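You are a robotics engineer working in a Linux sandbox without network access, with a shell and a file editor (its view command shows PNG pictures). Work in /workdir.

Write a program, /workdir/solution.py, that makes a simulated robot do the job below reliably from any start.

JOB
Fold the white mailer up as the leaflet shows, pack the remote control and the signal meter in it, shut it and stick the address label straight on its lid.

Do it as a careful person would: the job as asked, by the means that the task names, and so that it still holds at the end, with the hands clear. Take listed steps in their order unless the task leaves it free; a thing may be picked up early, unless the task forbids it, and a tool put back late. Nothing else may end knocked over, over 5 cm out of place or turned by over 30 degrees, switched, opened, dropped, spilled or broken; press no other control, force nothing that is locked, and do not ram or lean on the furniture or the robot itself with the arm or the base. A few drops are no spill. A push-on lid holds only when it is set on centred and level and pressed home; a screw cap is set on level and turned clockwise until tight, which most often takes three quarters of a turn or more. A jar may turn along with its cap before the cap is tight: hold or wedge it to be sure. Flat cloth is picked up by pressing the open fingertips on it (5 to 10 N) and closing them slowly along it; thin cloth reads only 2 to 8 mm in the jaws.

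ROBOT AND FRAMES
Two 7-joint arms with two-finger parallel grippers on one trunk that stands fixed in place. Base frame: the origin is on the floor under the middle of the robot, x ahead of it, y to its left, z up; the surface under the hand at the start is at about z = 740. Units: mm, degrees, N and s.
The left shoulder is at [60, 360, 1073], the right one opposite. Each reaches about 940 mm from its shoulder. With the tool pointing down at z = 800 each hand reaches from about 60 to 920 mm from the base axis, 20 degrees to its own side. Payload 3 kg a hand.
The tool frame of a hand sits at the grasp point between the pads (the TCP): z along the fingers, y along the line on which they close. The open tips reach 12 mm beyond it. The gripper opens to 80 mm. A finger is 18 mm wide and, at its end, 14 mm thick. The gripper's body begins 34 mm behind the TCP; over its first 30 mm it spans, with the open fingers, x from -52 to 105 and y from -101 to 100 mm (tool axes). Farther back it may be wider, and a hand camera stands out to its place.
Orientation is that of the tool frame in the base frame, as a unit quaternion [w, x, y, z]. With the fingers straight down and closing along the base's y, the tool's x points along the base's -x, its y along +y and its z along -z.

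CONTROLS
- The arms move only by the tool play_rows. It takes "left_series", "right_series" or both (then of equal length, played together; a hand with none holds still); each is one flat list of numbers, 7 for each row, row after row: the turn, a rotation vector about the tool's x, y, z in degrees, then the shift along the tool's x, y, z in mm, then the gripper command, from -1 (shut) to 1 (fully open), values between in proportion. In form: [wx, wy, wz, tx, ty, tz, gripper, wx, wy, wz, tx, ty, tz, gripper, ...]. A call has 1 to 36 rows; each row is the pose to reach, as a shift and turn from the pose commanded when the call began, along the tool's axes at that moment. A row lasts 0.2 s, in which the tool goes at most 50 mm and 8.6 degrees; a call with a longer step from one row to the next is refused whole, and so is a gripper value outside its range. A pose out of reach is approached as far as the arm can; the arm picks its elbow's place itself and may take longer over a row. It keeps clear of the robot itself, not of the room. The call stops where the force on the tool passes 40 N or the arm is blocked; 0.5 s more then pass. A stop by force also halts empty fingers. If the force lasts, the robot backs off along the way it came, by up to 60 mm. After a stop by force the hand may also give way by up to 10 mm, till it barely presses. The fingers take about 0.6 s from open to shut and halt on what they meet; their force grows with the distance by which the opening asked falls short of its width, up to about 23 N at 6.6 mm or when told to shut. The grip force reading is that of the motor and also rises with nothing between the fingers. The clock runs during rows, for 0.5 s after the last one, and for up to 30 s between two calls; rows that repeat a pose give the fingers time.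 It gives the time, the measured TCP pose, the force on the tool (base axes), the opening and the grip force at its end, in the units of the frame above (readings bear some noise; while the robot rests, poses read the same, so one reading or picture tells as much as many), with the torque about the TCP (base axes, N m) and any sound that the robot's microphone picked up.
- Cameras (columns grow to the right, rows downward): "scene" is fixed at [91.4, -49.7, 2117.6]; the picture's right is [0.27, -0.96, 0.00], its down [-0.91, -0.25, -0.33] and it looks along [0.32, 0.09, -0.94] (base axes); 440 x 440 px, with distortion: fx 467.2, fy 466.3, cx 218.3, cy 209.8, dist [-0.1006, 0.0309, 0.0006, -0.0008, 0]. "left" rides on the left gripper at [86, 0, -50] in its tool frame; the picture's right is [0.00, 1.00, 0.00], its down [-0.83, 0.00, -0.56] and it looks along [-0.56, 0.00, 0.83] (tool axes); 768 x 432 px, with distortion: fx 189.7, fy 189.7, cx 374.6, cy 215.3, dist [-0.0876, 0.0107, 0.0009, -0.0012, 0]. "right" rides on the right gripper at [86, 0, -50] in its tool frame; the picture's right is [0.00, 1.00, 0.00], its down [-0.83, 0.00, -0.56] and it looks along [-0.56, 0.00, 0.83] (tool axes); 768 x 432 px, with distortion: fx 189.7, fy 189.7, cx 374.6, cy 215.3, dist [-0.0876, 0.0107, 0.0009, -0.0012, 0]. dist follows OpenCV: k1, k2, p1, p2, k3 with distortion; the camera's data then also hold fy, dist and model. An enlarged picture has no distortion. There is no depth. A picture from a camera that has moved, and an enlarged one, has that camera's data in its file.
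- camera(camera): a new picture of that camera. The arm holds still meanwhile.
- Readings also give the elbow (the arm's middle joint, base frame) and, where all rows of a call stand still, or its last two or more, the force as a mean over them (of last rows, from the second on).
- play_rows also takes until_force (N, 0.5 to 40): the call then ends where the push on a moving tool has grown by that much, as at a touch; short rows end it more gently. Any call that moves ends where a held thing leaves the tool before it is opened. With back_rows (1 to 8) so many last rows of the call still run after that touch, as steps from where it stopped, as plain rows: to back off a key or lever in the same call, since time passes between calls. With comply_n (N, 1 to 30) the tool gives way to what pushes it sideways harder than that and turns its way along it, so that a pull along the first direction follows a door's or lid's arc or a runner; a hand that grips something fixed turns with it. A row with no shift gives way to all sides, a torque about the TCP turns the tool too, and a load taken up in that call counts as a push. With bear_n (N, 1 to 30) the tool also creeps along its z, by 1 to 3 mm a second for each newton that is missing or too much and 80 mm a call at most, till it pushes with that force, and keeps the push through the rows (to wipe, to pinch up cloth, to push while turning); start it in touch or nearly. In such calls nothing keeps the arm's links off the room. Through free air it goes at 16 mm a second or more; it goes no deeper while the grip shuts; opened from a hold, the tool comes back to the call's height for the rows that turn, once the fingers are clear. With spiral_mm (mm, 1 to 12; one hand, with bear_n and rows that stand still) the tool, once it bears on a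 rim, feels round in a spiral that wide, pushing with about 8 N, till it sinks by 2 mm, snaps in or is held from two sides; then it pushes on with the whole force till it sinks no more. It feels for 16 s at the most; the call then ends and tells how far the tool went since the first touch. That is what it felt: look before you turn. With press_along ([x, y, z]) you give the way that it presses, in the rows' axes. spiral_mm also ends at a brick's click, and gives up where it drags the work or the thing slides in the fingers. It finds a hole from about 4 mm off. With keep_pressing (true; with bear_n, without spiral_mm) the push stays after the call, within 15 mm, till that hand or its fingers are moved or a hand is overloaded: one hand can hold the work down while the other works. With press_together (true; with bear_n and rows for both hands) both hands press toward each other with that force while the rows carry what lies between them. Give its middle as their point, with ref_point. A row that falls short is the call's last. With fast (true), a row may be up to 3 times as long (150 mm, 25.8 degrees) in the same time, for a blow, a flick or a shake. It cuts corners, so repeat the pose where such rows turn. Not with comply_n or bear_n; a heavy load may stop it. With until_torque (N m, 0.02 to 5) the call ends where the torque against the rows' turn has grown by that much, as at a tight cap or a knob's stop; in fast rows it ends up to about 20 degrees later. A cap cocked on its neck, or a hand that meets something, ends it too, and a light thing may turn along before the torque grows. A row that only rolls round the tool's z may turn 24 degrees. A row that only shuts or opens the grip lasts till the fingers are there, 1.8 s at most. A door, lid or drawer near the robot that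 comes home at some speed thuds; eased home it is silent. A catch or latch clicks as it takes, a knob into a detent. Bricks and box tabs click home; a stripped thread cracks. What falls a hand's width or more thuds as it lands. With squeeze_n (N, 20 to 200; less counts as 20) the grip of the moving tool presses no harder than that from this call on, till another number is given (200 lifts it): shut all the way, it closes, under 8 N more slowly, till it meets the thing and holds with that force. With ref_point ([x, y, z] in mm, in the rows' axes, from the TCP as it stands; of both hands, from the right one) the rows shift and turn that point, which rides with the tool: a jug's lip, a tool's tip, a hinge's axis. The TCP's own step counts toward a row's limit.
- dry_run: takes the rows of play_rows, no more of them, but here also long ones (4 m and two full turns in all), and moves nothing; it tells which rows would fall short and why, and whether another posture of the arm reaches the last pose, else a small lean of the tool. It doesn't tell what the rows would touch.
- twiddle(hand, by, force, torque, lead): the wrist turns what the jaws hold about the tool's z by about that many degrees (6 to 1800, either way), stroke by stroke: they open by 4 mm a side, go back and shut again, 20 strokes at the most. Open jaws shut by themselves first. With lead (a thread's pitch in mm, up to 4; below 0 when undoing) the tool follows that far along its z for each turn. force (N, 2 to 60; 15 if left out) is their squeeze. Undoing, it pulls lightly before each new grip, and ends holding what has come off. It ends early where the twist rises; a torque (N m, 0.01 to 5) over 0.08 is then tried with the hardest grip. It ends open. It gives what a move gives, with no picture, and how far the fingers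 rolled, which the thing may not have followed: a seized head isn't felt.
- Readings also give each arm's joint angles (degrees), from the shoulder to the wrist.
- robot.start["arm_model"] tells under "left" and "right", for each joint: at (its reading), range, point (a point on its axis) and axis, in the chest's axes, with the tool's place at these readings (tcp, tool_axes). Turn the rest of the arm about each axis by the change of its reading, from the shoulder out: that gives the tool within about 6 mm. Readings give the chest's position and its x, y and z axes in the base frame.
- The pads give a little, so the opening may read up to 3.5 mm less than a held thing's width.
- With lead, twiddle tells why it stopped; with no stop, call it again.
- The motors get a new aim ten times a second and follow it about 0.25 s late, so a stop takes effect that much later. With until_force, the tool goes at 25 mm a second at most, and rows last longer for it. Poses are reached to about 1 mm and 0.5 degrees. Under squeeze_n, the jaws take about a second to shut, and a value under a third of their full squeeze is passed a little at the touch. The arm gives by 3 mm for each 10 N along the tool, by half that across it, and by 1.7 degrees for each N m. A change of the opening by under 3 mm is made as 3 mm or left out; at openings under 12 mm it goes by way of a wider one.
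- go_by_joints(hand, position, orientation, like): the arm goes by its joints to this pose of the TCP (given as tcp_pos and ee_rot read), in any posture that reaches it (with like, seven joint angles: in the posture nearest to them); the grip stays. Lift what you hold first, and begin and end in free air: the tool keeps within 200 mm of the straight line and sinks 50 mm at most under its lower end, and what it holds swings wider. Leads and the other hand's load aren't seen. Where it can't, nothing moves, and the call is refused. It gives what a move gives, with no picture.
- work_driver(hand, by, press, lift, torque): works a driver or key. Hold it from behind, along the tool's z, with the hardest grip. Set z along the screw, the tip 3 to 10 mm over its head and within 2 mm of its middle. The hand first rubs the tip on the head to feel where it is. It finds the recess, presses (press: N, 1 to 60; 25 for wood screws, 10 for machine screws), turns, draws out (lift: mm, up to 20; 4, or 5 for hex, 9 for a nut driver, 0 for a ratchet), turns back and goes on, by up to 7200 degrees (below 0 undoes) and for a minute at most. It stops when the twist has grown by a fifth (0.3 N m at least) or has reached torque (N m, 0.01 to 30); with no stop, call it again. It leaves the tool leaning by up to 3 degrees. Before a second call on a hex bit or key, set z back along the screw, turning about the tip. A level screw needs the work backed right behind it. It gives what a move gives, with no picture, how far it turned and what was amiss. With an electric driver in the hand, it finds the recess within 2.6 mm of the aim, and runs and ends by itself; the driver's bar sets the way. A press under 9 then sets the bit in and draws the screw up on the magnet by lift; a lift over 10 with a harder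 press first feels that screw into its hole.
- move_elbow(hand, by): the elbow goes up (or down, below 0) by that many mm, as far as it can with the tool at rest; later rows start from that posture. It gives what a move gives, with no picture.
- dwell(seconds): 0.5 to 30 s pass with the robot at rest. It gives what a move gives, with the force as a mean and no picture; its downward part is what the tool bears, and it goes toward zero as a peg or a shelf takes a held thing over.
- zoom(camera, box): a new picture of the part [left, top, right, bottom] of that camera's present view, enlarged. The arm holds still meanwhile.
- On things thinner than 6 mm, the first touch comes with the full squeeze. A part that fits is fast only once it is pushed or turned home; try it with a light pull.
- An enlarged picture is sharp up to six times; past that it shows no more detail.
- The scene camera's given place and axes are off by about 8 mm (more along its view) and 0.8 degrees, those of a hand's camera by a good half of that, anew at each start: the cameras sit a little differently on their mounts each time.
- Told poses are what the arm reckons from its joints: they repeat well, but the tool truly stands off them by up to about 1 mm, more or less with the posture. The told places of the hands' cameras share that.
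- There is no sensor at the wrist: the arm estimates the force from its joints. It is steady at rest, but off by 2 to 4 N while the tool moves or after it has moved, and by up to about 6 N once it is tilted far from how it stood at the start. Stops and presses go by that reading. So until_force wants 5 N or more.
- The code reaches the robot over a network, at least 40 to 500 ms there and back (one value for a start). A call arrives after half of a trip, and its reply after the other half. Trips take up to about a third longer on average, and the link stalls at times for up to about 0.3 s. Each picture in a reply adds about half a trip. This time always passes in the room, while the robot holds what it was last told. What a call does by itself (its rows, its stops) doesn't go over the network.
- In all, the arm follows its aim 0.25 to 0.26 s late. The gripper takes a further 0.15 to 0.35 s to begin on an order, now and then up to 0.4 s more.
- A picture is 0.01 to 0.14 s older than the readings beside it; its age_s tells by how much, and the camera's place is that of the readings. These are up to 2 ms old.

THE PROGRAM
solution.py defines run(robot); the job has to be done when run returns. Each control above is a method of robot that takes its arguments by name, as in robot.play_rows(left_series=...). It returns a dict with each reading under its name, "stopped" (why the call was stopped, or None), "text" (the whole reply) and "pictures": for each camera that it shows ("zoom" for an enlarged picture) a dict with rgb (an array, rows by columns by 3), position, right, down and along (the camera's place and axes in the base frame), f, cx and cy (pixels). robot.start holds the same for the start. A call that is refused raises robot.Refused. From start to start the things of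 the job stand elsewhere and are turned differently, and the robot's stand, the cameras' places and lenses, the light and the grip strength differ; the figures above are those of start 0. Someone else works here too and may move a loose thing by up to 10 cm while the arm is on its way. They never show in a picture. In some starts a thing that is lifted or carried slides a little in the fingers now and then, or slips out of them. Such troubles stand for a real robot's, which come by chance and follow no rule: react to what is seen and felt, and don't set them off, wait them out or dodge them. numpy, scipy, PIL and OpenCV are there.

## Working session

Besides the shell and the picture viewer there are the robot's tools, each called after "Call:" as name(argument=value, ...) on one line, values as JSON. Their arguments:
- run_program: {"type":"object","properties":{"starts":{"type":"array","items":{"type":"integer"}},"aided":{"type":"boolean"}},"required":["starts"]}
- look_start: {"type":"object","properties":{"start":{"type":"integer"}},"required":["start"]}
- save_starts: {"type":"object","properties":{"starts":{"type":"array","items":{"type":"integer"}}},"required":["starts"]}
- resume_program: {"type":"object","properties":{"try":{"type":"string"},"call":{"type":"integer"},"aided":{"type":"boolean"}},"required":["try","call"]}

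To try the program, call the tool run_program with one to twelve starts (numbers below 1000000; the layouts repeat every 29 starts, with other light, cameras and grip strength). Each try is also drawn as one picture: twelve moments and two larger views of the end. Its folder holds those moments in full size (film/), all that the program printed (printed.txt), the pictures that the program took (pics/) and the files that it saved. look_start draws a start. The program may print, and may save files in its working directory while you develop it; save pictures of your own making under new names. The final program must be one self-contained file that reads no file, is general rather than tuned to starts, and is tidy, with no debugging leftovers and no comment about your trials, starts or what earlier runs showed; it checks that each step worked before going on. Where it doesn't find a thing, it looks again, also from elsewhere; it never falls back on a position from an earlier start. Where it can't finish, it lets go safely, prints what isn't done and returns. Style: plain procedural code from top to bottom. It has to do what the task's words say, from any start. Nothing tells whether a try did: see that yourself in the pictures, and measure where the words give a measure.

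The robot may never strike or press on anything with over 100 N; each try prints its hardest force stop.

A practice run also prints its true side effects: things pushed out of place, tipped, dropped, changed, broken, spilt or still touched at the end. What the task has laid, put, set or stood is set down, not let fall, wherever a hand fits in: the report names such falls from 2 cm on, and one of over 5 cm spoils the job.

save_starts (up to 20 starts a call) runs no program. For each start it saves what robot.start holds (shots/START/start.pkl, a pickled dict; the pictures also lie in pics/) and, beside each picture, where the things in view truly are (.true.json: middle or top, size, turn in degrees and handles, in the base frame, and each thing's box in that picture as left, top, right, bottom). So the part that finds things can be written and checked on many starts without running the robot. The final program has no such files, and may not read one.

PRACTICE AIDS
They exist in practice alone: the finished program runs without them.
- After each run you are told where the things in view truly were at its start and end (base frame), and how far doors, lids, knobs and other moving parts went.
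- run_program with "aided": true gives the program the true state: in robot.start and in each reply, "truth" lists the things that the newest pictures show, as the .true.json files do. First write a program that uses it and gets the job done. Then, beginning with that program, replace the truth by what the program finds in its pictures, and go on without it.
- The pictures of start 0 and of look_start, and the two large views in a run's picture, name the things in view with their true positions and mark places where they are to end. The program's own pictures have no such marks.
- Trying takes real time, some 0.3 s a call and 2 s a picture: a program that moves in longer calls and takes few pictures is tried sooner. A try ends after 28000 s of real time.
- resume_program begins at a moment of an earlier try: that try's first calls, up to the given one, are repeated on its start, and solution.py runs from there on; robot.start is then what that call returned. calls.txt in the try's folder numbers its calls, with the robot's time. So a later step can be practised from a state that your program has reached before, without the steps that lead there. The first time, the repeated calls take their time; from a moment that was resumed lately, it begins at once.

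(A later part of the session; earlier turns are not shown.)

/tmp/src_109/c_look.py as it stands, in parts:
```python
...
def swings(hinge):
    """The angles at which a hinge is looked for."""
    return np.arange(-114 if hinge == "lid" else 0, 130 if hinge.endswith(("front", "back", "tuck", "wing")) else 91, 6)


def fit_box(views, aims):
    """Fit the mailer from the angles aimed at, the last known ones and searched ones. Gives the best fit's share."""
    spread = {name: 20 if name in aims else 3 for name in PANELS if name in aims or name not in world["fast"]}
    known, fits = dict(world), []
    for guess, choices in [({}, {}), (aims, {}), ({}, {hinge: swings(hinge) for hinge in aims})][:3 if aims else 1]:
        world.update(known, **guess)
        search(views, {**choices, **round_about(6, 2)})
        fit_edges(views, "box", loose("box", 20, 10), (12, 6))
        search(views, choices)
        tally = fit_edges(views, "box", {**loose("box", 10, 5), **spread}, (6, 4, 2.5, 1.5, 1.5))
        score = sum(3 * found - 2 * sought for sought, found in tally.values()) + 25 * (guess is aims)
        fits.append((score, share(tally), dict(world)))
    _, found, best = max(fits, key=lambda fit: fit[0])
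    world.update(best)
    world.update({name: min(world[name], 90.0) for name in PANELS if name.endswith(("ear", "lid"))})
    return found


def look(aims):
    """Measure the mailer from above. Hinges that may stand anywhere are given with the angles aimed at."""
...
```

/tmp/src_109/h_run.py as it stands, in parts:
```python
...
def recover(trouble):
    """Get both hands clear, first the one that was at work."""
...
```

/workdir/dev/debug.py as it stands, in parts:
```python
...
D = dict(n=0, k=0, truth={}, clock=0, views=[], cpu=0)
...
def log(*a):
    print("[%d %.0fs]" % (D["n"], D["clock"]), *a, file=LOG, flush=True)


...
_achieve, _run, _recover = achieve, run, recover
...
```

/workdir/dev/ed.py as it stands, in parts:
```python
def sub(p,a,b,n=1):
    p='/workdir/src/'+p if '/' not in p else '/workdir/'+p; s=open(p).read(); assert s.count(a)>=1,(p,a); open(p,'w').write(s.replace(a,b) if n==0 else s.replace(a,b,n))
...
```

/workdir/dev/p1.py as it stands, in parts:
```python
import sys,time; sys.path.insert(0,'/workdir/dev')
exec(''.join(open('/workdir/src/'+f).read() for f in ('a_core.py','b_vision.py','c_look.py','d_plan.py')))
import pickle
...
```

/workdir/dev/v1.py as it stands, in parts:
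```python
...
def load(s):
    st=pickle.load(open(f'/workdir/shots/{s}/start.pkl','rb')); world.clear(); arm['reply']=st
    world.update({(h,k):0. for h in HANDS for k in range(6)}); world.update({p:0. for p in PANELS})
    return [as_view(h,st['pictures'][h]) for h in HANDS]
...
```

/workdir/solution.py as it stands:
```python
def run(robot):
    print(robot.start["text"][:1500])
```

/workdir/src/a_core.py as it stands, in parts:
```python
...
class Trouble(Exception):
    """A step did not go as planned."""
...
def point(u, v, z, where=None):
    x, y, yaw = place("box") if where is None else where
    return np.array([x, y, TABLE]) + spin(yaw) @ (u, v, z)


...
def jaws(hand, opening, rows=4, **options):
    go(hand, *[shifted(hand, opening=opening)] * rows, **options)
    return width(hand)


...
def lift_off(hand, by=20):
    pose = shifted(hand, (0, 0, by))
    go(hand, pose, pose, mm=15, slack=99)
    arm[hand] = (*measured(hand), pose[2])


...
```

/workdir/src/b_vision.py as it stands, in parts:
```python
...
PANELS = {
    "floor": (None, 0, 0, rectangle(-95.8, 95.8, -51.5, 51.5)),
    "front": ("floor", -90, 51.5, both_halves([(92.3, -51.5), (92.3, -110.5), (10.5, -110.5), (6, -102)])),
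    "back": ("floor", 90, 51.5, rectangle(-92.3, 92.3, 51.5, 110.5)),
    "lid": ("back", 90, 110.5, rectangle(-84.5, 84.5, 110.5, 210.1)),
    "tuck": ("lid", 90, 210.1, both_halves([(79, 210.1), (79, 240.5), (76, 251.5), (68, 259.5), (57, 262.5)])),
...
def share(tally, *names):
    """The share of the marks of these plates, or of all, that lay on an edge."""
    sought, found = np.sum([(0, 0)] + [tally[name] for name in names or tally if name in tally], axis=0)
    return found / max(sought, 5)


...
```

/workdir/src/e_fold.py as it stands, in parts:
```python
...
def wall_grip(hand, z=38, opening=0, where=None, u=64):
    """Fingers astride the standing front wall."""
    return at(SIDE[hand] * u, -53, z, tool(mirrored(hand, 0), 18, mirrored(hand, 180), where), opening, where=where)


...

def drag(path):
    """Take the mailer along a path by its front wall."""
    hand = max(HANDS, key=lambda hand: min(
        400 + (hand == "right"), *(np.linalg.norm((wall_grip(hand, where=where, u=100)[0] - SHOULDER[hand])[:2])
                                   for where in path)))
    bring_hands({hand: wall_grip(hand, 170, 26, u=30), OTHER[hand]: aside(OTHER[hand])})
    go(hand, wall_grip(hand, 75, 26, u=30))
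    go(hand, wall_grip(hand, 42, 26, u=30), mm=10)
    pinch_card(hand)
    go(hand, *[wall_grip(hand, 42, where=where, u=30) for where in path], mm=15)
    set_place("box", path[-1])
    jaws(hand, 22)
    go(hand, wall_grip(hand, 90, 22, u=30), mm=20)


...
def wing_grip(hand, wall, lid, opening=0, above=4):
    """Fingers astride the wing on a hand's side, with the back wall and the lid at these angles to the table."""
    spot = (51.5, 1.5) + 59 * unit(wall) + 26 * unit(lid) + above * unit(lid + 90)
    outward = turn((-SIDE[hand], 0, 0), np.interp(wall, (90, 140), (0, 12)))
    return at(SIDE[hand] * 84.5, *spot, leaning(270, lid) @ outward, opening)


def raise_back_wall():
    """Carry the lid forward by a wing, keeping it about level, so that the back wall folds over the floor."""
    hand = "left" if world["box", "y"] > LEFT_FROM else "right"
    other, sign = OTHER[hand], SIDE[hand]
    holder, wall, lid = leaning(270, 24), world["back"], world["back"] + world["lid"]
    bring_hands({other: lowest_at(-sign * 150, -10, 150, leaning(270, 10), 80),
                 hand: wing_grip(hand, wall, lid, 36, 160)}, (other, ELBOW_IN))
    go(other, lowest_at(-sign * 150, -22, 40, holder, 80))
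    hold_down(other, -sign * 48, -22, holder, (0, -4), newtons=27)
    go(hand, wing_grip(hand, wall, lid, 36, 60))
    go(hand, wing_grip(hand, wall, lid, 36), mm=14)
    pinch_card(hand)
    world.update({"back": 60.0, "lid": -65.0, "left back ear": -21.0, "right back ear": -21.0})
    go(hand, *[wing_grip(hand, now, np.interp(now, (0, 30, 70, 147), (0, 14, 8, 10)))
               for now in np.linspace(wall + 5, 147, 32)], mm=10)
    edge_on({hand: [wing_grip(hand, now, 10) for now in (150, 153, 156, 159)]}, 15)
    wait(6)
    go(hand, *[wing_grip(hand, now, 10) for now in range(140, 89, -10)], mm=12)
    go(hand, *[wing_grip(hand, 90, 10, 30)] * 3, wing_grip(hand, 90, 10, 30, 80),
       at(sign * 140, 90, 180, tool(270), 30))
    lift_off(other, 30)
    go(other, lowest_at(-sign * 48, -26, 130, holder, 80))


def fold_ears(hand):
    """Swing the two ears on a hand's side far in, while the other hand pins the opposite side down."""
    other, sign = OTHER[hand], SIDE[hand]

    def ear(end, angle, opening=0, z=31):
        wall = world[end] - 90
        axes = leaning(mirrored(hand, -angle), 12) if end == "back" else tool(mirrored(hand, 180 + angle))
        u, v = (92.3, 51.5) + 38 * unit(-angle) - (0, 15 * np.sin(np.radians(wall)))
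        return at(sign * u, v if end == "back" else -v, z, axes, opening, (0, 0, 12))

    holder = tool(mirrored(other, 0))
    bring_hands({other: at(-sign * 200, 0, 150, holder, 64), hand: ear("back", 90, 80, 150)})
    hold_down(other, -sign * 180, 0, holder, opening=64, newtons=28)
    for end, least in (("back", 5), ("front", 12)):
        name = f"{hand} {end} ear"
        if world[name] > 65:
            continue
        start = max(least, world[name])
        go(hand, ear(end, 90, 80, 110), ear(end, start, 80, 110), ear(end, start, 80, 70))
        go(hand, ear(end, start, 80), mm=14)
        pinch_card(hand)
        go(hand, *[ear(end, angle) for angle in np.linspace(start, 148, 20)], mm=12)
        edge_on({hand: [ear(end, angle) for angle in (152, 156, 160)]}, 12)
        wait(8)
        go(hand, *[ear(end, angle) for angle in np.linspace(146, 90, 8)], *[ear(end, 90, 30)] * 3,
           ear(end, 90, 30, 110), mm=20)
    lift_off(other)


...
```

```bash
cd /workdir && sed -n 1,60p src/a_core.py; grep -n "^def " src/b_vision.py | tr '\n' ' '; awk '/^def plates/,/^def corners/' src/b_vision.py; awk '/^def search/,/^def round_about/' src/b_vision.py | head -40; awk '/^PANELS/,/^def /' src/b_vision.py | head -50
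```

```text
"""Fold the white mailer, pack the remote control and the signal meter, shut it and stick the label on.

Lengths are in mm and angles in degrees. The mailer's own frame has its origin on the table under the middle
of the floor panel: u runs to the right, v toward the lid and z up. Azimuths count from u toward v.
"""
import cv2
import numpy as np
from scipy.spatial.transform import Rotation

HANDS = ("left", "right")
SIDE = {"left": -1, "right": 1}
OTHER = {"left": "right", "right": "left"}
TABLE = 740.0
DOWN = np.diag([-1.0, 1.0, -1.0])
TIP = (0, 0, 12)
CAMERA = (86, 0, -50)
SHOULDER = {"left": np.array([60, 360, 1073.0]), "right": np.array([60, -360, 1073.0])}
ELBOW_OUT = (-105, 28, 100, 15, 0, -30, 0)  # changes to the joint angles of an arm's natural posture
ELBOW_IN = (55, 28, -42, 0, -15, -30, 25)
SQUARE = (0, 0, -90)  # a frame in which u is the robot's right and v is straight ahead
ITEMS = ("remote", "meter")

arm = {}    # the robot, its last reply, and the pose and opening asked of each hand
world = {}  # what has been measured: places, hinge angles, camera mounts, colours


class Trouble(Exception):
    """A step did not go as planned."""


# ---------------------------------------------------------------- geometry

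def turn(axis, degrees):
    return cv2.Rodrigues(np.radians(degrees) * np.array(axis, float))[0]


def spin(degrees):
    return turn((0, 0, 1), degrees)


def unit(degrees):
    return np.array([np.cos(np.radians(degrees)), np.sin(np.radians(degrees))])


def wrap(degrees, period=360):
    return (degrees + period / 2) % period - period / 2


def rectangle(u0, u1, v0, v1):
    return np.array([(u0, v0), (u1, v0), (u1, v1), (u0, v1)], float)


def place(name):
    return np.array([world[name, "x"], world[name, "y"], world[name, "yaw"]])


def set_place(name, where):
    world[name, "x"], world[name, "y"], world[name, "yaw"] = map(float, where)


5:def both_halves(half): 39:def plates(name): 59:def rim(outline, spacing=5): 75:def as_view(hand, picture): 89:def rays(view, points): 94:def project(view, points): 107:def in_sight(view, points): 116:def sample(image, pixels): 120:def wide_view(hand): 125:def corners(shape): 130:def silhouette(view, shape, scale=1.0): 140:def outline_marks(view, shape): 161:def edge_offsets(image, pixels, out, scale, reach): 175:def fit_edges(views, name, spread, reaches=(10, 6, 4, 2.5, 1.5, 1.5)): 216:def share(tally, *names): 222:def loose(name, mm, degrees): 232:def cells(points): 237:def likeness(tones, kind): 254:def standing(*names): 268:def table_map(views, kind, height, behind=()): 281:def stencil(outlines, yaw, grow=0, radius=300): 292:def best_match(terms, yaws, radius, allowed=True): 314:def footprint(name): 320:def covered(outlines, where, grow=0): 328:def find_table(views): 340:def on_table(margin=0): 345:def plan_view(): 353:def find(views, name, near=None): 387:def close_view(hand, name, margin=30): 401:def tones_over(hand, us, vs, z): 409:def shadow(view, height): 418:def find_folded(views, mm, yaws, hinge, angles): 432:def search(views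, choices): 451:def round_about(mm, degrees): def plates(name):
    """A thing as flat plates: name -> (axes, origin, outline, half thickness)."""
    axes = spin(world[name, "yaw"])
    if name != "box":
        length, breadth, low, high = SIZES[name]
        origin = point(0, 0, (low + high) / 2 + world.get((name, "rise"), 0), place(name))
        axes = axes @ turn((1, 0, 0), world.get((name, "roll"), 0)) @ turn((0, 1, 0), world.get((name, "pitch"), 0))
        return {name: (axes, origin, rectangle(-length / 2, length / 2, -breadth / 2, breadth / 2), (high - low) / 2)}
    found = {}
    for panel, (parent, azimuth, distance, outline) in PANELS.items():
        if parent is None:
            found[panel] = (axes, point(0, 0, 1.5), outline, 1.5)
            continue
        parent_axes, origin = found[parent][:2]
        crease = np.append(distance * unit(azimuth), 0)
        fold = turn((*unit(azimuth - 90), 0), world[panel])
        found[panel] = (parent_axes @ fold, origin + parent_axes @ (crease - fold @ crease), outline, 1.5)
    return found


def rim(outline, spacing=5):
    """Points along an outline, and the direction out of it at each."""
    ahead = np.roll(outline, -1, axis=0)
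    sense = np.sign(np.sum(outline[:, 0] * ahead[:, 1] - outline[:, 1] * ahead[:, 0]))
    points, normals = [], []
    for start, step in zip(outline, ahead - outline):
        length = np.linalg.norm(step)
        count = int(length // spacing)
        for k in range(count):
            points.append([*(start + step * (k + 0.5) / count), 0])
            normals.append([sense * step[1] / length, -sense * step[0] / length, 0])
    return np.array(points), np.array(normals)


# ---------------------------------------------------------------- pictures

def as_view(hand, picture):
    """A hand camera's picture, with the tool's axes and its colours as multiples of the table's."""
    axes = measured(hand)[1]
    view = dict(picture, hand=hand, tool=axes,
                lens=axes.T @ np.array([picture["right"], picture["down"], picture["along"]]).T)
    if (hand, "wood") not in world:
        grid = np.stack(np.meshgrid(np.arange(380, 700, 4.0), np.arange(-400, 450, 4.0), [TABLE]), -1)[:, :, 0]
        colours = sample(picture["rgb"], project(view, grid))[in_sight(view, grid)] + 1.0
        warmth = colours[:, 0] / colours[:, 2]
        world[hand, "wood"] = np.median(colours[warmth > np.percentile(warmth, 55)], axis=0)
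    view["tones"] = (picture["rgb"] / world[hand, "wood"]).astype(np.float32)
    return view


def rays(view, points):
    mount = [world[view["hand"], k] for k in range(6)]
    return ((points - view["position"]) @ view["tool"] - mount[:3]) @ turn(mount[3:], 1) @ view["lens"]


def project(view, points):
    ray = rays(view, points)
    depth = np.maximum(ray[..., 2], 0.3 * np.hypot(ray[..., 0], ray[..., 1]) + 1e-6)
    x, y = ray[..., 0] / depth, ray[..., 1] / depth
    if "dist" in view:
        k1, k2, p1, p2, k3 = view["dist"]
        square = x * x + y * y
        scale = 1 + square * (k1 + square * (k2 + square * k3))
        x, y = (x * scale + 2 * p1 * x * y + p2 * (square + 2 * x * x),
                y * scale + 2 * p2 * x * y + p1 * (square + 2 * y * y))
    return np.stack([view["cx"] + view["f"] * x, view["cy"] + view.get("fy", view["f"]) * y], -1)


def in_sight(view, points):
    """Which points lie inside the picture, and clear of the hand's own body and open fingers."""
    x, y, z = np.moveaxis(rays(view, points), -1, 0)
    pixels = project(view, points)
    inside = np.all((pixels > 2) & (pixels < np.array(view["rgb"].shape[1::-1]) - 3), axis=-1)
    fingers = (y > 0.27 * z) & (abs(x) > 0.33 * z) & (abs(x) < 0.55 * z + y)
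    return inside & (z > 0.33 * np.hypot(x, y)) & (y < 0.72 * z) & ~fingers


def sample(image, pixels):
    return cv2.remap(image, pixels.astype(np.float32), None, cv2.INTER_LINEAR, borderMode=cv2.BORDER_REPLICATE)


def wide_view(hand):
    world[hand, "lens"] = as_view(hand, arm["robot"].camera(camera=hand)["pictures"][hand])
    return world[hand, "lens"]


def corners(shape):
def search(views, choices):
    """Set each of some entries of world in turn to the choice at which the mailer best covers the card in the views."""
    scores = []
    for view in views:
        size = tuple(int(length * 0.25) for length in view["rgb"].shape[1::-1])
        grey = cv2.resize(likeness(view["tones"], "grey"), size, interpolation=cv2.INTER_AREA)
        area = (np.linalg.norm(view["position"] - point(0, 0, 0)) / (0.25 * view["f"])) ** 2
        card = cv2.resize(likeness(view["tones"], "card"), size, interpolation=cv2.INTER_AREA)
        grey = np.where(silhouette(view, standing("floor"), 0.25), card, grey)
        scores.append(np.where(silhouette(view, standing("label", "leaflet"), 0.25), -0.5, 2 * grey - 1) * area)
    for key, values in choices.items():
        expected, totals = world[key], []
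        for world[key] in values:
            shape = plates("box")
            totals.append(sum(np.sum(score * silhouette(view, shape, 0.25)) for view, score in zip(views, scores))
                          - 4 * abs(world[key] - expected))
        world[key] = float(values[np.argmax(totals)])


def round_about(mm, degrees):
PANELS = {
    "floor": (None, 0, 0, rectangle(-95.8, 95.8, -51.5, 51.5)),
    "front": ("floor", -90, 51.5, both_halves([(92.3, -51.5), (92.3, -110.5), (10.5, -110.5), (6, -102)])),
    "back": ("floor", 90, 51.5, rectangle(-92.3, 92.3, 51.5, 110.5)),
    "lid": ("back", 90, 110.5, rectangle(-84.5, 84.5, 110.5, 210.1)),
    "tuck": ("lid", 90, 210.1, both_halves([(79, 210.1), (79, 240.5), (76, 251.5), (68, 259.5), (57, 262.5)])),
}
for side, sign in SIDE.items():
    outward = 90 - 90 * sign
    PANELS[side + " wing"] = ("lid", outward, 84.5, WING * (sign, 1))
    PANELS[side + " front ear"] = ("front", outward, 92.3, EAR * (sign, -1))
    PANELS[side + " back ear"] = ("back", outward, 92.3, EAR * (sign, 1))
    PANELS[side + " outer"] = ("floor", outward, 95.8, rectangle(95.8, 154.8, -52.6, 52.6) * (sign, 1))
    PANELS[side + " top"] = (side + " outer", outward, 154.8, rectangle(154.8, 161.8, -52.6, 52.6) * (sign, 1))
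    PANELS[side + " inner"] = (side + " top", outward, 161.8, INNER * (sign, 1))
SIDE_PANELS = {side: (side + " outer", side + " top", side + " inner") for side in HANDS}

# Length along u and v, and the heights of the underside and the top, of the other things.
SIZES = {"remote": (132, 40, 0, 16), "meter": (90, 50, 0, 17), "label": (60, 84, 75, 75), "leaflet": (420, 0, 0, 0)}

# Weights of red, green and blue, each as a multiple of the table's, that set a thing off from what is round it.
COLOURS = {"box": (-1.4, 0, 1), "remote": (-2, 0, 0), "meter": (0, 1, -1), "label": (0, 1, 0)}


def plates(name):
```

```bash
cd /workdir && sed -n 262,332p src/e_fold.py; awk '/^def lies_inside/,0' src/f_pack.py | sed -n '12,200p'
```

```text
    go(hand, finger(214, 2.8), finger(210, 16), finger(204, 32, 12), finger(184, 61, 12), finger(160, 81, 12), mm=6)
    note_side(hand, 50, 10, 22)
    arc = [(95.8, 1.5) + 100.3 * unit(angle + 22.5) for angle in range(35, 93, 3)]
    go(hand, *[finger(*spot, 12) for spot in arc], *[finger(*arc[-1], 12, tilt=tilt) for tilt in range(0, 36, 5)])
    over = []
    for angle in np.linspace(142, 215, 18):
        sink = np.clip((angle - 142) / 15, 0, 1) * np.array([1.5 * unit(angle)[1], 2.5])
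        spot = (95.4, 60.5) + 14.8 * unit(angle - 22) - sink
        over.append(finger(*spot, 12, tilt=max(0, 195 - angle), trailing=True))
    go(hand, *over, finger(44, 70, 12), mm=4, degrees=5)


def roll_side(hand):
    """Roll a side wall over the ears and lock it, while the other hand holds the front wall."""
    def astride(u, z, opening, v, tilt, lean):
        return side_finger(hand, *laid((u - 95.8, z - 1.5), (95.8, 1.5, -lean)), opening, v, tilt + lean)

    other, (outer, top, inner) = OTHER[hand], (world[panel] for panel in SIDE_PANELS[hand])
    curled = outer > 30 and top + inner > 52
    lean = np.clip(86 - outer, 24, 38) if curled else 26
    above = astride(52, 150, 70, -30, 0, lean) if curled else side_finger(hand, 226, 160)
    bring_hands({other: wall_grip(other, 125, 36), hand: above}, (other, ELBOW_OUT))
    go(other, wall_grip(other, 75, 36))
    go(other, wall_grip(other, 38, 36), mm=13)
    pinch_card(other)
    if curled:
        go(hand, astride(52, 100, 70, -30, 0, lean), astride(44, 70, 70, -30, 0, lean), mm=8)
    else:
        curl_side(hand)
        go(hand, *[astride(44, 70, 12, -30, 0, now) for now in np.linspace(0, lean, 7)],
           *[astride(44, 70, 70, -30, 0, lean)] * 3)
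    note_side(hand, 52, 42, 54)
    spots = [(44, 70, 70, -30, 0, lean), (47, 61, 62, -24, 7, lean), (50, 60, 36, -16, 10, 0), (54, 43, 31.5, -7, 4, 0),
             (63, 31, 22.5, 0, 0, 0), (72, 31, 13, 0, 0, 0)]
    for stretch in zip(spots, spots[1:]):
        persist(hand, *[astride(*spot) for spot in np.linspace(*stretch, 8)[1:]], mm=4)
    seat_tab(hand)
    go(other, *[shifted(other, opening=30)] * 3, shifted(other, (0, 0, 82), 30))


def seat_tab(hand):
    """Guide the inner wall down between the fingers and press it with the palm, till its tab clicks into the floor."""
    def astride(z, opening, u, tilt=0):
        return at(SIDE[hand] * u, 0, z, tool(270, tilt, mirrored(hand, 0)), opening)

    go(hand, *[astride(31, 28, 86)] * 3, astride(22.5, 28, 86), mm=4)
    clicks = arm["clicks"]
    for play in (0.2, -0.2, 0.5, -0.6):
        go(hand, *[astride(22.5, 2 * (99 - u), u) for u in (87.5, 89, 90.5, 92)], *[astride(22.5, 0, 92.3)] * 4)
        thickness, middle = width(hand), abs(tip(hand)[0])
        if not 7.5 < thickness < 12:
            raise Trouble("the side wall did not roll over the ears")
        for gap in thickness + play - 0.35 * np.arange(4):
            go(hand, *[astride(20.5, 15, middle)] * 3)
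            free, z = force(hand)[2], 12
            if jaws(hand, gap) < thickness + 0.6:
                break
        persist(hand, *[astride(z, gap, middle)] * 3, mm=1.2, slack=30)
        z -= np.clip((25 - force(hand)[2] + free) / 2.8, 0, 4.5)
        persist(hand, *[astride(z, gap, middle)] * 5, mm=1.2, slack=30)
        z += 1
        persist(hand, *[astride(z, 15, middle + 1)] * 4, slack=30)
        for tilt in (3, 4.5, 3.5):
            z -= np.clip((22 - force(hand)[2] + free) / 3.5, -2, 2.5)
            persist(hand, *[astride(z, 15, middle + 0.7 * tilt, tilt)] * 6, mm=1.2, slack=30)
        go(hand, astride(22.5, 15, middle + 1), mm=4)
        if arm["clicks"] > clicks:
            break
    go(hand, *[astride(22.5, 40, 92.3)] * 4, astride(90, 40, 92.3))


def fence(azimuth, distance, z=36):
    """Open fingers that lean in on the front or the back wall."""
    return at(*(distance + 3) * unit(azimuth), z, leaning(azimuth, 45), 80, (-6, 0, 9))


def swing_lid(front, back):
    """Take the lid far over from behind, so that it stays about upright, while the other hand steadies the box."""
    pusher, holder = leaning(90, 55), leaning(270, 28)

    def behind(swing, gap=0):
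        clear = 3 + gap + 14 * max(0, unit(35 - swing)[1])
        return at(0, *on_lid(swing, 86, above=1.5 + clear), pusher, 50, (np.interp(swing, (115, 135), (-6, 6)), 0, 9))

    start = np.clip(world["back"] + world["lid"], 0, 90)
    first = behind(start, 5)
    away = first[0] - 45 * pusher[:, 2] + (0, 0, -15)
    bring_hands({back: (away + (0, 0, 170), *first[1:]), front: at(0, -100, 220, holder, 60)})
    move({back: [(away, *first[1:])], front: [at(0, -100, 120, holder, 60), at(0, -51.5, 80, holder, 60)]}, mm=20)
    go(front, at(0, -51.5, 59, holder, 60), mm=2.5)
    bear(front, 18)
    if tip(front)[2] < 53:
        raise Trouble("the fingers missed the front wall")
    go(back, first, *[behind(swing) for swing in np.linspace(start, 100, 26)], mm=10)
    wait(3)
    lift_off(front, 10)
    go(front, at(0, -85, 68, holder, 80), fence(270, 75), mm=15)
    go(front, fence(270, 53.3), mm=6)
    go(back, *[behind(swing) for swing in np.linspace(100, 127, 8)], mm=10)
    wait(2)
    go(front, fence(270, 120, 45), mm=15)
    go(back, *[behind(swing) for swing in np.linspace(127, 150, 7)], mm=10)
    wait(4)
    go(back, *[behind(swing) for swing in np.linspace(150, 70, 14)], at(0, 140, 190, pusher, 50), mm=20)
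    world["lid"] = 10.0


def tuck_in(front, back):
    """Astride lid and tuck flap, fold the flap in and press the lid home; the other hand backs the box."""
    camera = mirrored(front, 180)

    def pushing(swing, roll, opening, radius=80, up=0):
        axes = tool(camera, roll, 90)
        return at(0, *(on_lid(swing, radius) + (0, up)), axes, opening,
                  (0, np.sign(along_box(axes[:, 1])[1]) * opening / 2, 12))

    def squeezing(swing, tuck):
        lid, flap = on_lid(swing, 80), on_lid(swing, 99.6, tuck, 27)
        roll = np.degrees(np.arctan2(*(lid - flap)[::-1]))
        return at(0, *(lid + flap) / 2, tool(camera, roll, 90), np.linalg.norm(lid - flap))

    start = min(world["back"] + world["lid"] - 8, 136)
    bring_hands({back: fence(90, 170, 230), front: at(0, 0, 240, tool(camera), 80)})
    move({front: [pushing(start, -8, 80, 85, 70)], back: [fence(90, 170, 130)]})
    go(front, *[pushing(swing, np.interp(swing, (90, 144), (-8, 5)), 80, np.interp(swing, (90, 144), (85, 80)))
                for swing in np.linspace(start, 144, 16)], mm=9, degrees=5)
    go(back, fence(90, 110, 45), fence(90, 70))
    go(back, fence(90, 53.3), mm=6)
    go(front, *[squeezing(144, tuck) for tuck in np.linspace(min(72, world["tuck"]), 114, 11)],
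       *[squeezing(144, 114)] * 4, *[squeezing(swing, 114) for swing in np.linspace(144, 157, 8)], mm=6, degrees=5)
    roll = np.degrees(np.arcsin(along_box(arm[front][1][:, 2])[1]))
    go(front, *[pushing(swing, np.interp(swing, (157, 178), (roll, -3)), np.interp(swing, (157, 166), (28, 34)))
                for swing in np.linspace(157, 187, 30)], mm=6, degrees=5, slack=20)
    wait(2)
    go(front, pushing(170, -3, 34), at(0, -40, 200, tool(camera), 34), mm=10)
    go(back, fence(90, 70), fence(90, 170, 130))
```

```bash
cd /workdir && grep -n 'PANELS\b' src/*.py | grep -v "^src/b_vision.py:[12][0-9]:" | cut -c1-170; grep -n '"floor"' src/*.py | cut -c1-150; cat > /tmp/e.py <<'EOF'
exec(open('/workdir/dev/ed.py').read())
sub('b_vision.py','''"floor": (None, 0, 0, rectangle''','''"floor": ("table", -90, -51.5, rectangle''')
sub('b_vision.py','''        if parent is None:
            found[panel] = (axes, point(0, 0, 1.5), outline, 1.5)
            continue
        parent_axes, origin = found[parent][:2]
''','''        parent_axes, origin = (axes, point(0, 0, 1.5)) if parent == "table" else found[parent][:2]
''')
sub('c_look.py','''def fit_box(views, aims):
    """Fit the mailer from the angles aimed at, the last known ones and searched ones. Gives the best fit's share."""
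    spread = {name: 20 if name in aims else 3 for name in PANELS if name in aims or name not in world["fast"]}
    known, fits = dict(world), []
    for guess, choices in [({}, {}), (aims, {}), ({}, {hinge: swings(hinge) for hinge in aims})][:3 if aims else 1]:
        world.update(known, **guess)
''','''def partly_raised():
    """States in which a back wall may be left that was let go early. The lid's weight can rock the floor up."""
    level = [{"back": wall, "lid": -0.75 * wall, "left back ear": 0, "right back ear": 0} for wall in (0, 16, 32, 48)]
    return level + [dict(state, floor=0.6 * state["back"]) for state in level[1:]]


def fit_box(views, aims):
    """Fit the mailer from the angles aimed at, the last known ones and searched ones. Gives the best fit's share."""
    known, fits = dict(world), []
    starts = [({}, {}), (aims, {}), ({}, {hinge: swings(hinge) for hinge in aims})][:3 if aims else 1]
    for guess, choices in starts + [(state, {}) for state in partly_raised() if "back" in aims]:
        spread = {name: 3 for name in PANELS if name not in world["fast"]} | dict.fromkeys((*aims, *guess), 20)
        world.update(known, **guess)
''')
sub('e_fold.py','''def drag(path):''','''def lead_card(hand, way, mm):
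    if not go(hand, *way, mm=mm):
        raise Trouble("the card slipped out of the fingers")


def drag(path):''')
sub('e_fold.py','''    go(hand, *[wall_grip(hand, 42, where=where, u=30) for where in path], mm=15)
''','''    lead_card(hand, [wall_grip(hand, 42, where=where, u=30) for where in path], 15)
''')
sub('e_fold.py','''    world.update({"back": 60.0, "lid": -65.0, "left back ear": -21.0, "right back ear": -21.0})
    go(hand, *[wing_grip(hand, now, np.interp(now, (0, 30, 70, 147), (0, 14, 8, 10)))
               for now in np.linspace(wall + 5, 147, 32)], mm=10)
''','''    world.update({"floor": 0.0, "back": 60.0, "lid": -65.0, "left back ear": -21.0, "right back ear": -21.0})
    lead_card(hand, [wing_grip(hand, now, np.interp(now, (0, 30, 70, 147), (0, 14, 8, 10)))
                     for now in np.linspace(wall + 5, 147, 32)], 10)
''')
sub('e_fold.py','''        go(hand, *[ear(end, angle) for angle in np.linspace(start, 148, 20)], mm=12)
''','''        lead_card(hand, [ear(end, angle) for angle in np.linspace(start, 148, 20)], 12)
''')
EOF
python /tmp/e.py; sed -n 8,14p src/b_vision.py; cat > /tmp/x.py <<'EOF'

_lead=lead_card
PART=[1]
def lead_card(hand, way, mm):
    if PART[0]>=1: return _lead(hand,way,mm)
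    _lead(hand,way[:max(1,int(len(way)*PART[0]))],mm)
    jaws(hand,14); lift_off(hand,50); jaws(hand,0)
    raise Trouble("injected slip")
def experiment():
    for part in (0.02,0.2,0.3,0.45,0.6,1):
        PART[0]=part
        log("#### part",part)
        try: raise_back_wall()
        except Trouble as t: recover(t)
        look(dict(back=83, lid=-77, front=85)); log("== floor",world["floor"], D["truth"]["white mailer"])
EOF
python mk.py joints=1 resume=112_start158:4 call=259 exp=/tmp/x.py
```

```text
src/b_vision.py:30:SIDE_PANELS = {side: (side + " outer", side + " top", side + " inner") for side in HANDS}
src/b_vision.py:48:    for panel, (parent, azimuth, distance, outline) in PANELS.items():
src/b_vision.py:309:BLANK = [panel[3] for panel in PANELS.values()]
src/c_look.py:52:    spread = {name: 20 if name in aims else 3 for name in PANELS if name in aims or name not in world["fast"]}
src/c_look.py:64:    world.update({name: min(world[name], 90.0) for name in PANELS if name.endswith(("ear", "lid"))})
src/e_fold.py:250:    world.update(zip(SIDE_PANELS[hand], map(float, angles)))
src/e_fold.py:261:    pry_up({hand: hem}, 57, {hand: sum(world[panel] for panel in SIDE_PANELS[hand])})
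src/e_fold.py:279:    other, (outer, top, inner) = OTHER[hand], (world[panel] for panel in SIDE_PANELS[hand])
src/h_run.py:66:                **dict.fromkeys(SIDE_PANELS[hand], 90))
src/h_run.py:67:        fasten("back", hand + " front ear", hand + " back ear", *SIDE_PANELS[hand])
src/h_run.py:93:    world.update({(hand, k): 0.0 for hand in HANDS for k in range(6)}, **dict.fromkeys(PANELS, 0.0))
src/b_vision.py:16:    "floor": (None, 0, 0, rectangle(-95.8, 95.8, -51.5, 51.5)),
src/b_vision.py:17:    "front": ("floor", -90, 51.5, both_halves([(92.3, -51.5), (92.3, -110.5), (10.5, -110.5), (6, -102)])),
src/b_vision.py:18:    "back": ("floor", 90, 51.5, rectangle(-92.3, 92.3, 51.5, 110.5)),
src/b_vision.py:27:    PANELS[side + " outer"] = ("floor", outward, 95.8, rectangle(95.8, 154.8, -52.6, 52.6) * (sign, 1))
src/b_vision.py:257:    if "floor" in names:
src/b_vision.py:258:        shape["floor"] = (np.eye(3), np.array([world["edge"] + 8, 0, TABLE]), rectangle(-300, 0, -700, 700), 0)
src/b_vision.py:440:        grey = np.where(silhouette(view, standing("floor"), 0.25), card, grey)
src/h_run.py:94:    world.update(packed=[], fast=("floor",))

EAR = np.array([(92.3, 54.7), (135, 54.7), (139, 58.5), (139, 92.5), (114, 107), (92.3, 108.3)])
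WING = np.array([(84.5, 113), (92, 114), (100, 117.5), (108, 123.5), (116, 131.5), (124, 142), (133, 155),
                 (133, 185.5), (84.5, 203)])
INNER = np.array([(161.8, -48.7), (217, -45.5), (217, -9), (220, -9), (220, 9), (217, 9), (217, 45.5), (161.8, 48.7)])

# Each panel of the blank: the panel it hangs on, the azimuth and distance of its crease, and its outline.
112_start158 call 259
```

Call:
resume_program(try="112_start158", call=259, aided=true)

```text
start 158: the program ran to its end; ended at 756 s after 147 calls; force stops 2, the hardest at 47 N; side effects: none; picture: runs/117_start158/film.png
truly, at the start (base frame, mm): white mailer middle [557.0, 58.0, 741.0], turned 117.0 degrees; remote control middle [345.0, 275.0, 748.0], turned -38.0 degrees; white mailer inside top [553.0, 56.0, 743.0], turned 117.0 degrees; signal meter middle [477.0, 367.0, 748.0], turned 39.0 degrees; address label middle [378.0, -199.0, 815.0], turned -104.0 degrees; white mailer right inner wall middle [471.0, 227.0, 741.0], turned to -0.0 degrees (shut 90.0, open 0.0); white mailer left lid wing middle [461.0, -109.0, 741.0], turned to 0.0 degrees (shut 90.0, open 0.0); white mailer left back ear middle [538.0, -81.0, 741.0], turned to 0.0 degrees (shut 90.0, open 0.0); white mailer lid middle [413.0, -15.0, 741.0], turned to -0.0 degrees (shut 90.0, open 0.0); white mailer back wall middle [484.0, 21.0, 741.0], turned to -0.0 degrees (shut 90.0, open 0.0); white mailer right wall top middle [485.0, 199.0, 741.0], turned to -0.0 degrees (shut 90.0, open 0.0); label feeder middle [418.0, -210.0, 777.0], turned -104.0 degrees; white mailer right outer wall middle [500.0, 170.0, 741.0], turned to -0.0 degrees (shut 90.0, open 0.0); white mailer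 right front ear middle [576.0, 196.0, 741.0], turned to -0.0 degrees (shut 90.0, open 0.0); white mailer left outer wall middle [613.0, -54.0, 741.0], turned to -0.0 degrees (shut 90.0, open 0.0); white mailer tuck flap middle [346.0, -49.0, 741.0], turned to -0.0 degrees (shut 90.0, open 0.0)
truly, at the end (base frame, mm): white mailer middle [454.0, 153.0, 741.0], turned -98.0 degrees; remote control middle [361.0, 440.0, 748.0], turned 7.0 degrees; white mailer inside top [458.0, 153.0, 743.0], turned -98.0 degrees; signal meter middle [538.0, 439.0, 748.0], turned 39.0 degrees; address label middle [378.0, -199.0, 815.0], turned -104.0 degrees; white mailer right lid wing middle [550.0, 54.0, 824.0], turned to 89.5 degrees (shut 90.0, open 0.0); white mailer left lid wing middle [573.0, 223.0, 824.0], turned to 88.7 degrees (shut 90.0, open 0.0); white mailer tuck flap middle [621.0, 130.0, 829.0], turned to 65.4 degrees (shut 90.0, open 0.0); white mailer lid middle [562.0, 138.0, 802.0], turned to -80.3 degrees (shut 90.0, open 0.0); white mailer left back ear middle [533.0, 256.0, 768.0], turned to -23.4 degrees (shut 90.0, open 0.0); white mailer right back ear middle [502.0, 32.0, 768.0], turned to -23.4 degrees (shut 90.0, open 0.0); white mailer back wall middle [509.0, 146.0, 771.0], turned to 82.9 degrees (shut 90.0, open 0.0); white mailer left wall top middle [476.0, 310.0, 742.0], turned to 0.1 degrees (shut 90.0, open 0.0); white mailer left outer wall middle [472.0, 278.0, 742.0], turned to 0.0 degrees (shut 90.0, open 0.0); white mailer left front ear middle [409.0, 275.0, 768.0], turned to -14.9 degrees (shut 90.0, open 0.0); white mailer left inner wall middle [481.0, 342.0, 742.0], turned to -0.0 degrees (shut 90.0, open 0.0)
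truly, parts that move: white mailer right inner wall turns from 90 (shut) to 0 (open) degrees: -0 at the start, -0 to -0 on the way, 0 at the end; white mailer left lid wing turns from 90 (shut) to 0 (open) degrees: 0 at the start, 0 to 152.1 on the way, 88.7 at the end; white mailer left back ear turns from 90 (shut) to 0 (open) degrees: 0 at the start, -45.3 to 0.6 on the way, -23.4 at the end; white mailer lid turns from 90 (shut) to 0 (open) degrees: -0 at the start, -140 to -0 on the way, -80.3 at the end; white mailer back wall turns from 90 (shut) to 0 (open) degrees: -0 at the start, -0 to 151.1 on the way, 82.9 at the end; white mailer right wall top turns from 90 (shut) to 0 (open) degrees: -0 at the start, -0 to -0 on the way, 0 at the end; white mailer right outer wall turns from 90 (shut) to 0 (open) degrees: -0 at the start, -0 to 0.8 on the way, 0 at the end; white mailer right front ear turns from 90 (shut) to 0 (open) degrees: -0 at the start, -34 to 1.4 on the way, -14.9 at the end
Trouble: injected slip
Trouble: injected slip
Trouble: a move was stopped: stopped in row 1 (right hand): the force on the tool passed its limit at 47 N (the readings are from after the stop); the commanded pose is now the measured one
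Trouble: injected slip
Trouble: injected slip
Trouble: a move was stopped: stopped in row 7 (right hand): the force on the tool passed its limit at 41 N (the readings are from after the stop); the commanded pose is now the measured one
step 0 calls 406 t 756.0
```

```bash
cd /workdir && grep -E "####|==|TROUBLE|pinch_card|lead_card|Error" runs/117_start158/log.txt | sed -E 's/q\[[^]]*\]//; s/ +/ /g' | cut -c1-230
```

```text
[259 0s] #### part 0.02
[271 508s] play pinch_card:1122 | l [-84.8 136.1 6.3] F[-0. -0.5 1.4] w2.8 
[272 509s] play lead_card:1127 | l [-84.7 135.8 11.1] F[ 0.1 1.5 -2.8] w2.8 back=4 lid=-2
[273 510s] play lead_card:2142 | l [-84.5 135.4 12.2] F[ 1.1 -0.5 -0.5] w13.9 back=0
[275 514s] play lead_card:2142 | l [-84.4 136.2 62.6] F[ 0.3 -1.3 0.4] w0.0 
[275 514s] TROUBLE injected slip experiment:2148 raise_back_wall:1299 lead_card:2143
[283 527s] == fit_box cpu 2.9 [ 460.5 151.3 -100. ] share 0.93 box err uv[0.6 0.6] yaw -0.0 (age 0) front=85 tuck=69/66 lw=93/90 lfe=-14/-15 rw=93/90 rfe=-15
[283 527s] == floor 0.0 {'name': 'white mailer', 'centre': [460.0, 152.0, 742.0], 'size': [191.0, 103.0, 3.0], 'yaw': -100.0, 'tilt': 0, 'foot_top_z': [740.0, 743.0], 'n': 283}
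[283 527s] #### part 0.2
[295 549s] play pinch_card:1122 | l [-85.1 136.2 6.6] F[-3.6 -1.5 0.4] w2.8 
[296 551s] play lead_card:1127 | l [-86. 128.9 37.9] F[-3.2 5. -4.9] w2.8 back=20 lid=-8
[297 554s] play lead_card:2142 | l [-86.7 128.6 35.3] F[ 0.6 -1.6 2.1] w13.9 back=3 lid=-1
[299 557s] play lead_card:2142 | l [-84.2 127.6 89.2] F[-0.7 -0.6 0.8] w0.0 
[299 557s] TROUBLE injected slip experiment:2148 raise_back_wall:1299 lead_card:2143
[307 570s] == fit_box cpu 3.1 [460.1 151.6 -99.7] share 0.93 box err uv[0.4 0.2] yaw 0.3 (age 0) front=84 tuck=69/66 lw=93/90 lfe=-14/-15 rw=93/90 rfe=-15
[307 570s] == floor 2.764011295310927 {'name': 'white mailer', 'centre': [460.0, 152.0, 744.0], 'size': [191.0, 103.0, 3.0], 'yaw': -100.0, 'tilt': 2, 'foot_top_z': [740.0, 747.0], 'n': 307}
[307 570s] #### part 0.3
[319 592s] play pinch_card:1122 | l [-85.1 136. 10.6] F[-2.2 -1. 1.1] w2.8 
[320 594s] play lead_card:1127 | l [-86.5 120.1 51.3] F[-3. 4.8 -4.9] w2.8 back=29 lid=-11 box@[-1.2 -1.4 4. ]1t3
[321 596s] play lead_card:2142 | l [-86.4 121. 47.9] F[ 2.1 -1.1 0.8] w13.9 STOP row 1 (right hand): passed its limit at 47 N back=6 lid=-1 box@[-0.1 -2.2 2. ]1
[321 596s] TROUBLE a move was stopped: stopped in row 1 (right hand): the force on the tool passed its limit at 47 N (the readings are from after the stop); the commanded pose is now the measured one experiment:2148 raise_back_wal
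[330 611s] == fit_box cpu 3.0 [458.5 151.6 -99.3] share 0.93 box err uv[ 1.4 -0.2] yaw -0.3 (age 0) front=84 back=6 tuck=69 lw=93/90 lfe=-14/-15 rw=93/90 rfe=-15/-15
[330 611s] == floor 5.6584721657890125 {'name': 'white mailer', 'centre': [459.0, 153.0, 747.0], 'size': [191.0, 103.0, 3.0], 'yaw': -99.0, 'tilt': 6, 'foot_top_z': [740.0, 753.0], 'n': 330}
[330 611s] #### part 0.45
[342 632s] play pinch_card:1122 | l [-85.1 135.6 14.5] F[-2.3 -0.2 0.8] w2.8 
[343 636s] play lead_card:1127 | l [-86.6 100.4 63.9] F[-3.3 4.8 -2. ] w2.8 back=61 lid=-46
[344 638s] play lead_card:2142 | l [-86.8 101.4 63.5] F[1. 0.4 1.1] w13.9 back=22 lid=-20
[346 642s] play lead_card:2142 | l [-84.1 97.9 114.6] F[-1.4 -2.1 1.4] w0.0 
[346 642s] TROUBLE injected slip experiment:2148 raise_back_wall:1299 lead_card:2143
[354 655s] == fit_box cpu 3.0 [458. 152. -98.9] share 0.89 box err uv[ 1.1 -0.8] yaw 0.1 (age 0) front=84 back=21 lid=-19 tuck=69 lw=92/90 lfe=-14/-15 rw=92/90 rfe=-15/-15
[354 655s] == floor 9.764032308228224 {'name': 'white mailer', 'centre': [459.0, 153.0, 750.0], 'size': [191.0, 103.0, 3.0], 'yaw': -99.0, 'tilt': 10, 'foot_top_z': [740.0, 760.0], 'n': 354}
[354 655s] #### part 0.6
[366 677s] play pinch_card:1122 | l [-85. 131.5 28.9] F[ 0. -0.3 1.5] w2.8 
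[367 682s] play lead_card:1127 | l [-86.4 72.7 71.2] F[-6. 4.1 4.2] w2.8 back=89 lid=-73 lw=89
[368 684s] play lead_card:2142 | l [-86.6 73.4 71.8] F[ 1.9 -2.8 2.6] w13.9 back=38 lid=-39
[370 688s] play lead_card:2142 | l [-84.7 69.3 118.4] F[2.5 0.1 0.5] w0.0 
[370 688s] TROUBLE injected slip experiment:2148 raise_back_wall:1299 lead_card:2143
[378 699s] == fit_box cpu 3.1 [457.4 152.2 -98.4] share 0.93 box err uv[0.8 0.5] yaw -0.4 (age 0) front=84 back=38/38 lid=-39/-38 tuck=69/65 lw=91/89 lfe=-14/-15 rw=92/90 rfe=-15 rt=-4
[378 699s] == floor 0.0 {'name': 'white mailer', 'centre': [457.0, 153.0, 741.0], 'size': [191.0, 103.0, 3.0], 'yaw': -98.0, 'tilt': 0, 'foot_top_z': [740.0, 743.0], 'n': 378}
[378 699s] #### part 1
[390 721s] play pinch_card:1122 | l [-85. 123.7 42.1] F[-0.9 0.3 2. ] w2.8 lw=90
[391 729s] play lead_card:1127 | l [-86.5 28.5 47.8] F[-6.5 0.2 13.7] w2.8 back=141 lid=-131 lw=78 lbe=-12 rbe=-12
[397 742s] TROUBLE a move was stopped: stopped in row 7 (right hand): the force on the tool passed its limit at 41 N (the readings are from after the stop); the commanded pose is now the measured one experiment:2148 raise_back_wal
[406 756s] == fit_box cpu 3.0 [454.9 152.9 -98. ] share 0.89 box err uv[0. 0.9] yaw 0.0 (age 0) front=84 back=83/83 lid=-80/-80 tuck=69/65 lw=91/89 lfe=-14/-15 lbe=-23/-23 lt=-4/0 rw=92/90 rfe=-15 rbe=-22/-23 rt=-5
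[406 756s] == floor 0.0 {'name': 'white mailer', 'centre': [454.0, 153.0, 741.0], 'size': [191.0, 103.0, 3.0], 'yaw': -98.0, 'tilt': 0, 'foot_top_z': [740.0, 743.0], 'n': 406}
```

```bash
cd /workdir && cat > /tmp/x0.py <<'EOF'

_lead=lead_card
PARTS=[]
def lead_card(hand, way, mm):
    part=PARTS.pop(0) if PARTS else 1
    if part>=1: return _lead(hand,way,mm)
    log("#### part",part,len(way))
    _lead(hand,way[:max(1,int(len(way)*part))],mm)
    jaws(hand,14); lift_off(hand,40); jaws(hand,0)
    raise Trouble("injected slip")
EOF
cat /tmp/x0.py > /tmp/x.py; cat >> /tmp/x.py <<'EOF'
def experiment():
    hand="right"
    ears = dict.fromkeys((hand + " back ear", hand + " front ear"), 87)
    PARTS.extend([0.3, 1, 0.5, 0.6])
    _achieve("folding the ears in", lambda: fold_ears(hand), lambda: min(map(world.get, ears)) > 65, "ears", **ears)
EOF
python mk.py joints=1 resume=112_start158:5 call=288 exp=/tmp/x.py; python - <<'EOF'
import pickle
print(pickle.load(open('/workdir/runs/109_start138/state11.pkl','rb'))['n'], pickle.load(open('/workdir/runs/109_start138/state10.pkl','rb'))['n'])
EOF
grep -E "work_place|lies_inside" runs/109_start138/log.txt | tail -4 | cut -c1-150
```

```text
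452 411
[411 916s] == lies_inside cpu 0.0 True
[437 965s] == lies_inside cpu 0.0 True
[437 965s] == work_place cpu 0.1 lid [440.8  39.8 -90.1] -> [446.  24.   0.]
[452 1006s] == work_place cpu 0.2 lid [445.5  23.    0.3] -> [445.5  23.    0.3]Traceback (most recent call last):
  File "/workdir/mk.py", line 14, in <module>
    sn=pickle.loads(pickle.load(open(d+'/snap.pkl','rb'))[st['n']]); st['world'].update(sn['world']); st['arm'].update(sn['arm']); st['exact']=True
                    ~~~~~~~~~~~~~~~~~~~~~~~~~~~~~~~~~~~~~^^^^^^^^^
KeyError: 288
```

Call:
resume_program(try="112_start158", call=288, aided=true)

```text
start 158: the program ran to its end; ended at 796 s after 144 calls; force stops 0; side effects: none; picture: runs/118_start158/film.png
truly, at the start (base frame, mm): white mailer middle [557.0, 58.0, 741.0], turned 117.0 degrees; remote control middle [345.0, 275.0, 748.0], turned -38.0 degrees; white mailer inside top [553.0, 56.0, 743.0], turned 117.0 degrees; signal meter middle [477.0, 367.0, 748.0], turned 39.0 degrees; address label middle [378.0, -199.0, 815.0], turned -104.0 degrees; white mailer right inner wall middle [471.0, 227.0, 741.0], turned to -0.0 degrees (shut 90.0, open 0.0); white mailer left lid wing middle [461.0, -109.0, 741.0], turned to 0.0 degrees (shut 90.0, open 0.0); white mailer left back ear middle [538.0, -81.0, 741.0], turned to 0.0 degrees (shut 90.0, open 0.0); white mailer lid middle [413.0, -15.0, 741.0], turned to -0.0 degrees (shut 90.0, open 0.0); white mailer back wall middle [484.0, 21.0, 741.0], turned to -0.0 degrees (shut 90.0, open 0.0); white mailer right wall top middle [485.0, 199.0, 741.0], turned to -0.0 degrees (shut 90.0, open 0.0); label feeder middle [418.0, -210.0, 777.0], turned -104.0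 degrees; white mailer right outer wall middle [500.0, 170.0, 741.0], turned to -0.0 degrees (shut 90.0, open 0.0); white mailer right front ear middle [576.0, 196.0, 741.0], turned to -0.0 degrees (shut 90.0, open 0.0); white mailer left outer wall middle [613.0, -54.0, 741.0], turned to -0.0 degrees (shut 90.0, open 0.0); white mailer tuck flap middle [346.0, -49.0, 741.0], turned to -0.0 degrees (shut 90.0, open 0.0)
truly, at the end (base frame, mm): white mailer middle [460.0, 151.0, 741.0], turned -100.0 degrees; remote control middle [361.0, 440.0, 748.0], turned 7.0 degrees; white mailer inside top [464.0, 150.0, 743.0], turned -100.0 degrees; signal meter middle [538.0, 439.0, 748.0], turned 39.0 degrees; address label middle [378.0, -199.0, 815.0], turned -104.0 degrees; white mailer right lid wing middle [551.0, 49.0, 825.0], turned to 89.5 degrees (shut 90.0, open 0.0); white mailer left lid wing middle [579.0, 216.0, 825.0], turned to 90.3 degrees (shut 90.0, open 0.0); white mailer tuck flap middle [624.0, 123.0, 831.0], turned to 65.7 degrees (shut 90.0, open 0.0); white mailer lid middle [566.0, 133.0, 803.0], turned to -79.7 degrees (shut 90.0, open 0.0); white mailer left back ear middle [542.0, 252.0, 768.0], turned to -23.5 degrees (shut 90.0, open 0.0); white mailer right back ear middle [504.0, 29.0, 768.0], turned to -23.5 degrees (shut 90.0, open 0.0); white mailer back wall middle [514.0, 142.0, 771.0], turned to 83.3 degrees (shut 90.0, open 0.0); white mailer left wall top middle [486.0, 307.0, 742.0], turned to 0.2 degrees (shut 90.0, open 0.0); white mailer left outer wall middle [481.0, 275.0, 742.0], turned to 0.0 degrees (shut 90.0, open 0.0); white mailer left front ear middle [418.0, 274.0, 768.0], turned to -14.9 degrees (shut 90.0, open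 0.0); white mailer left inner wall middle [492.0, 338.0, 742.0], turned to -0.0 degrees (shut 90.0, open 0.0)
truly, parts that move: white mailer right inner wall turns from 90 (shut) to 0 (open) degrees: -0 at the start, -0 to -0 on the way, 0 at the end; white mailer left lid wing turns from 90 (shut) to 0 (open) degrees: 0 at the start, 0 to 90.5 on the way, 90.3 at the end; white mailer left back ear turns from 90 (shut) to 0 (open) degrees: 0 at the start, -45.7 to 0.6 on the way, -23.5 at the end; white mailer lid turns from 90 (shut) to 0 (open) degrees: -0 at the start, -140 to -0 on the way, -79.7 at the end; white mailer back wall turns from 90 (shut) to 0 (open) degrees: -0 at the start, -0 to 151.2 on the way, 83.3 at the end; white mailer right wall top turns from 90 (shut) to 0 (open) degrees: -0 at the start, -0 to -0 on the way, 0 at the end; white mailer right outer wall turns from 90 (shut) to 0 (open) degrees: -0 at the start, -0 to -0 on the way, 0 at the end; white mailer right front ear turns from 90 (shut) to 0 (open) degrees: -0 at the start, -15 to -0 on the way, -14.9 at the end
Trouble: the left hand fell short of its aim
Trouble: injected slip
Trouble: injected slip
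Trouble: injected slip
Trouble: injected slip
step 0 calls 403 t 795.2
```

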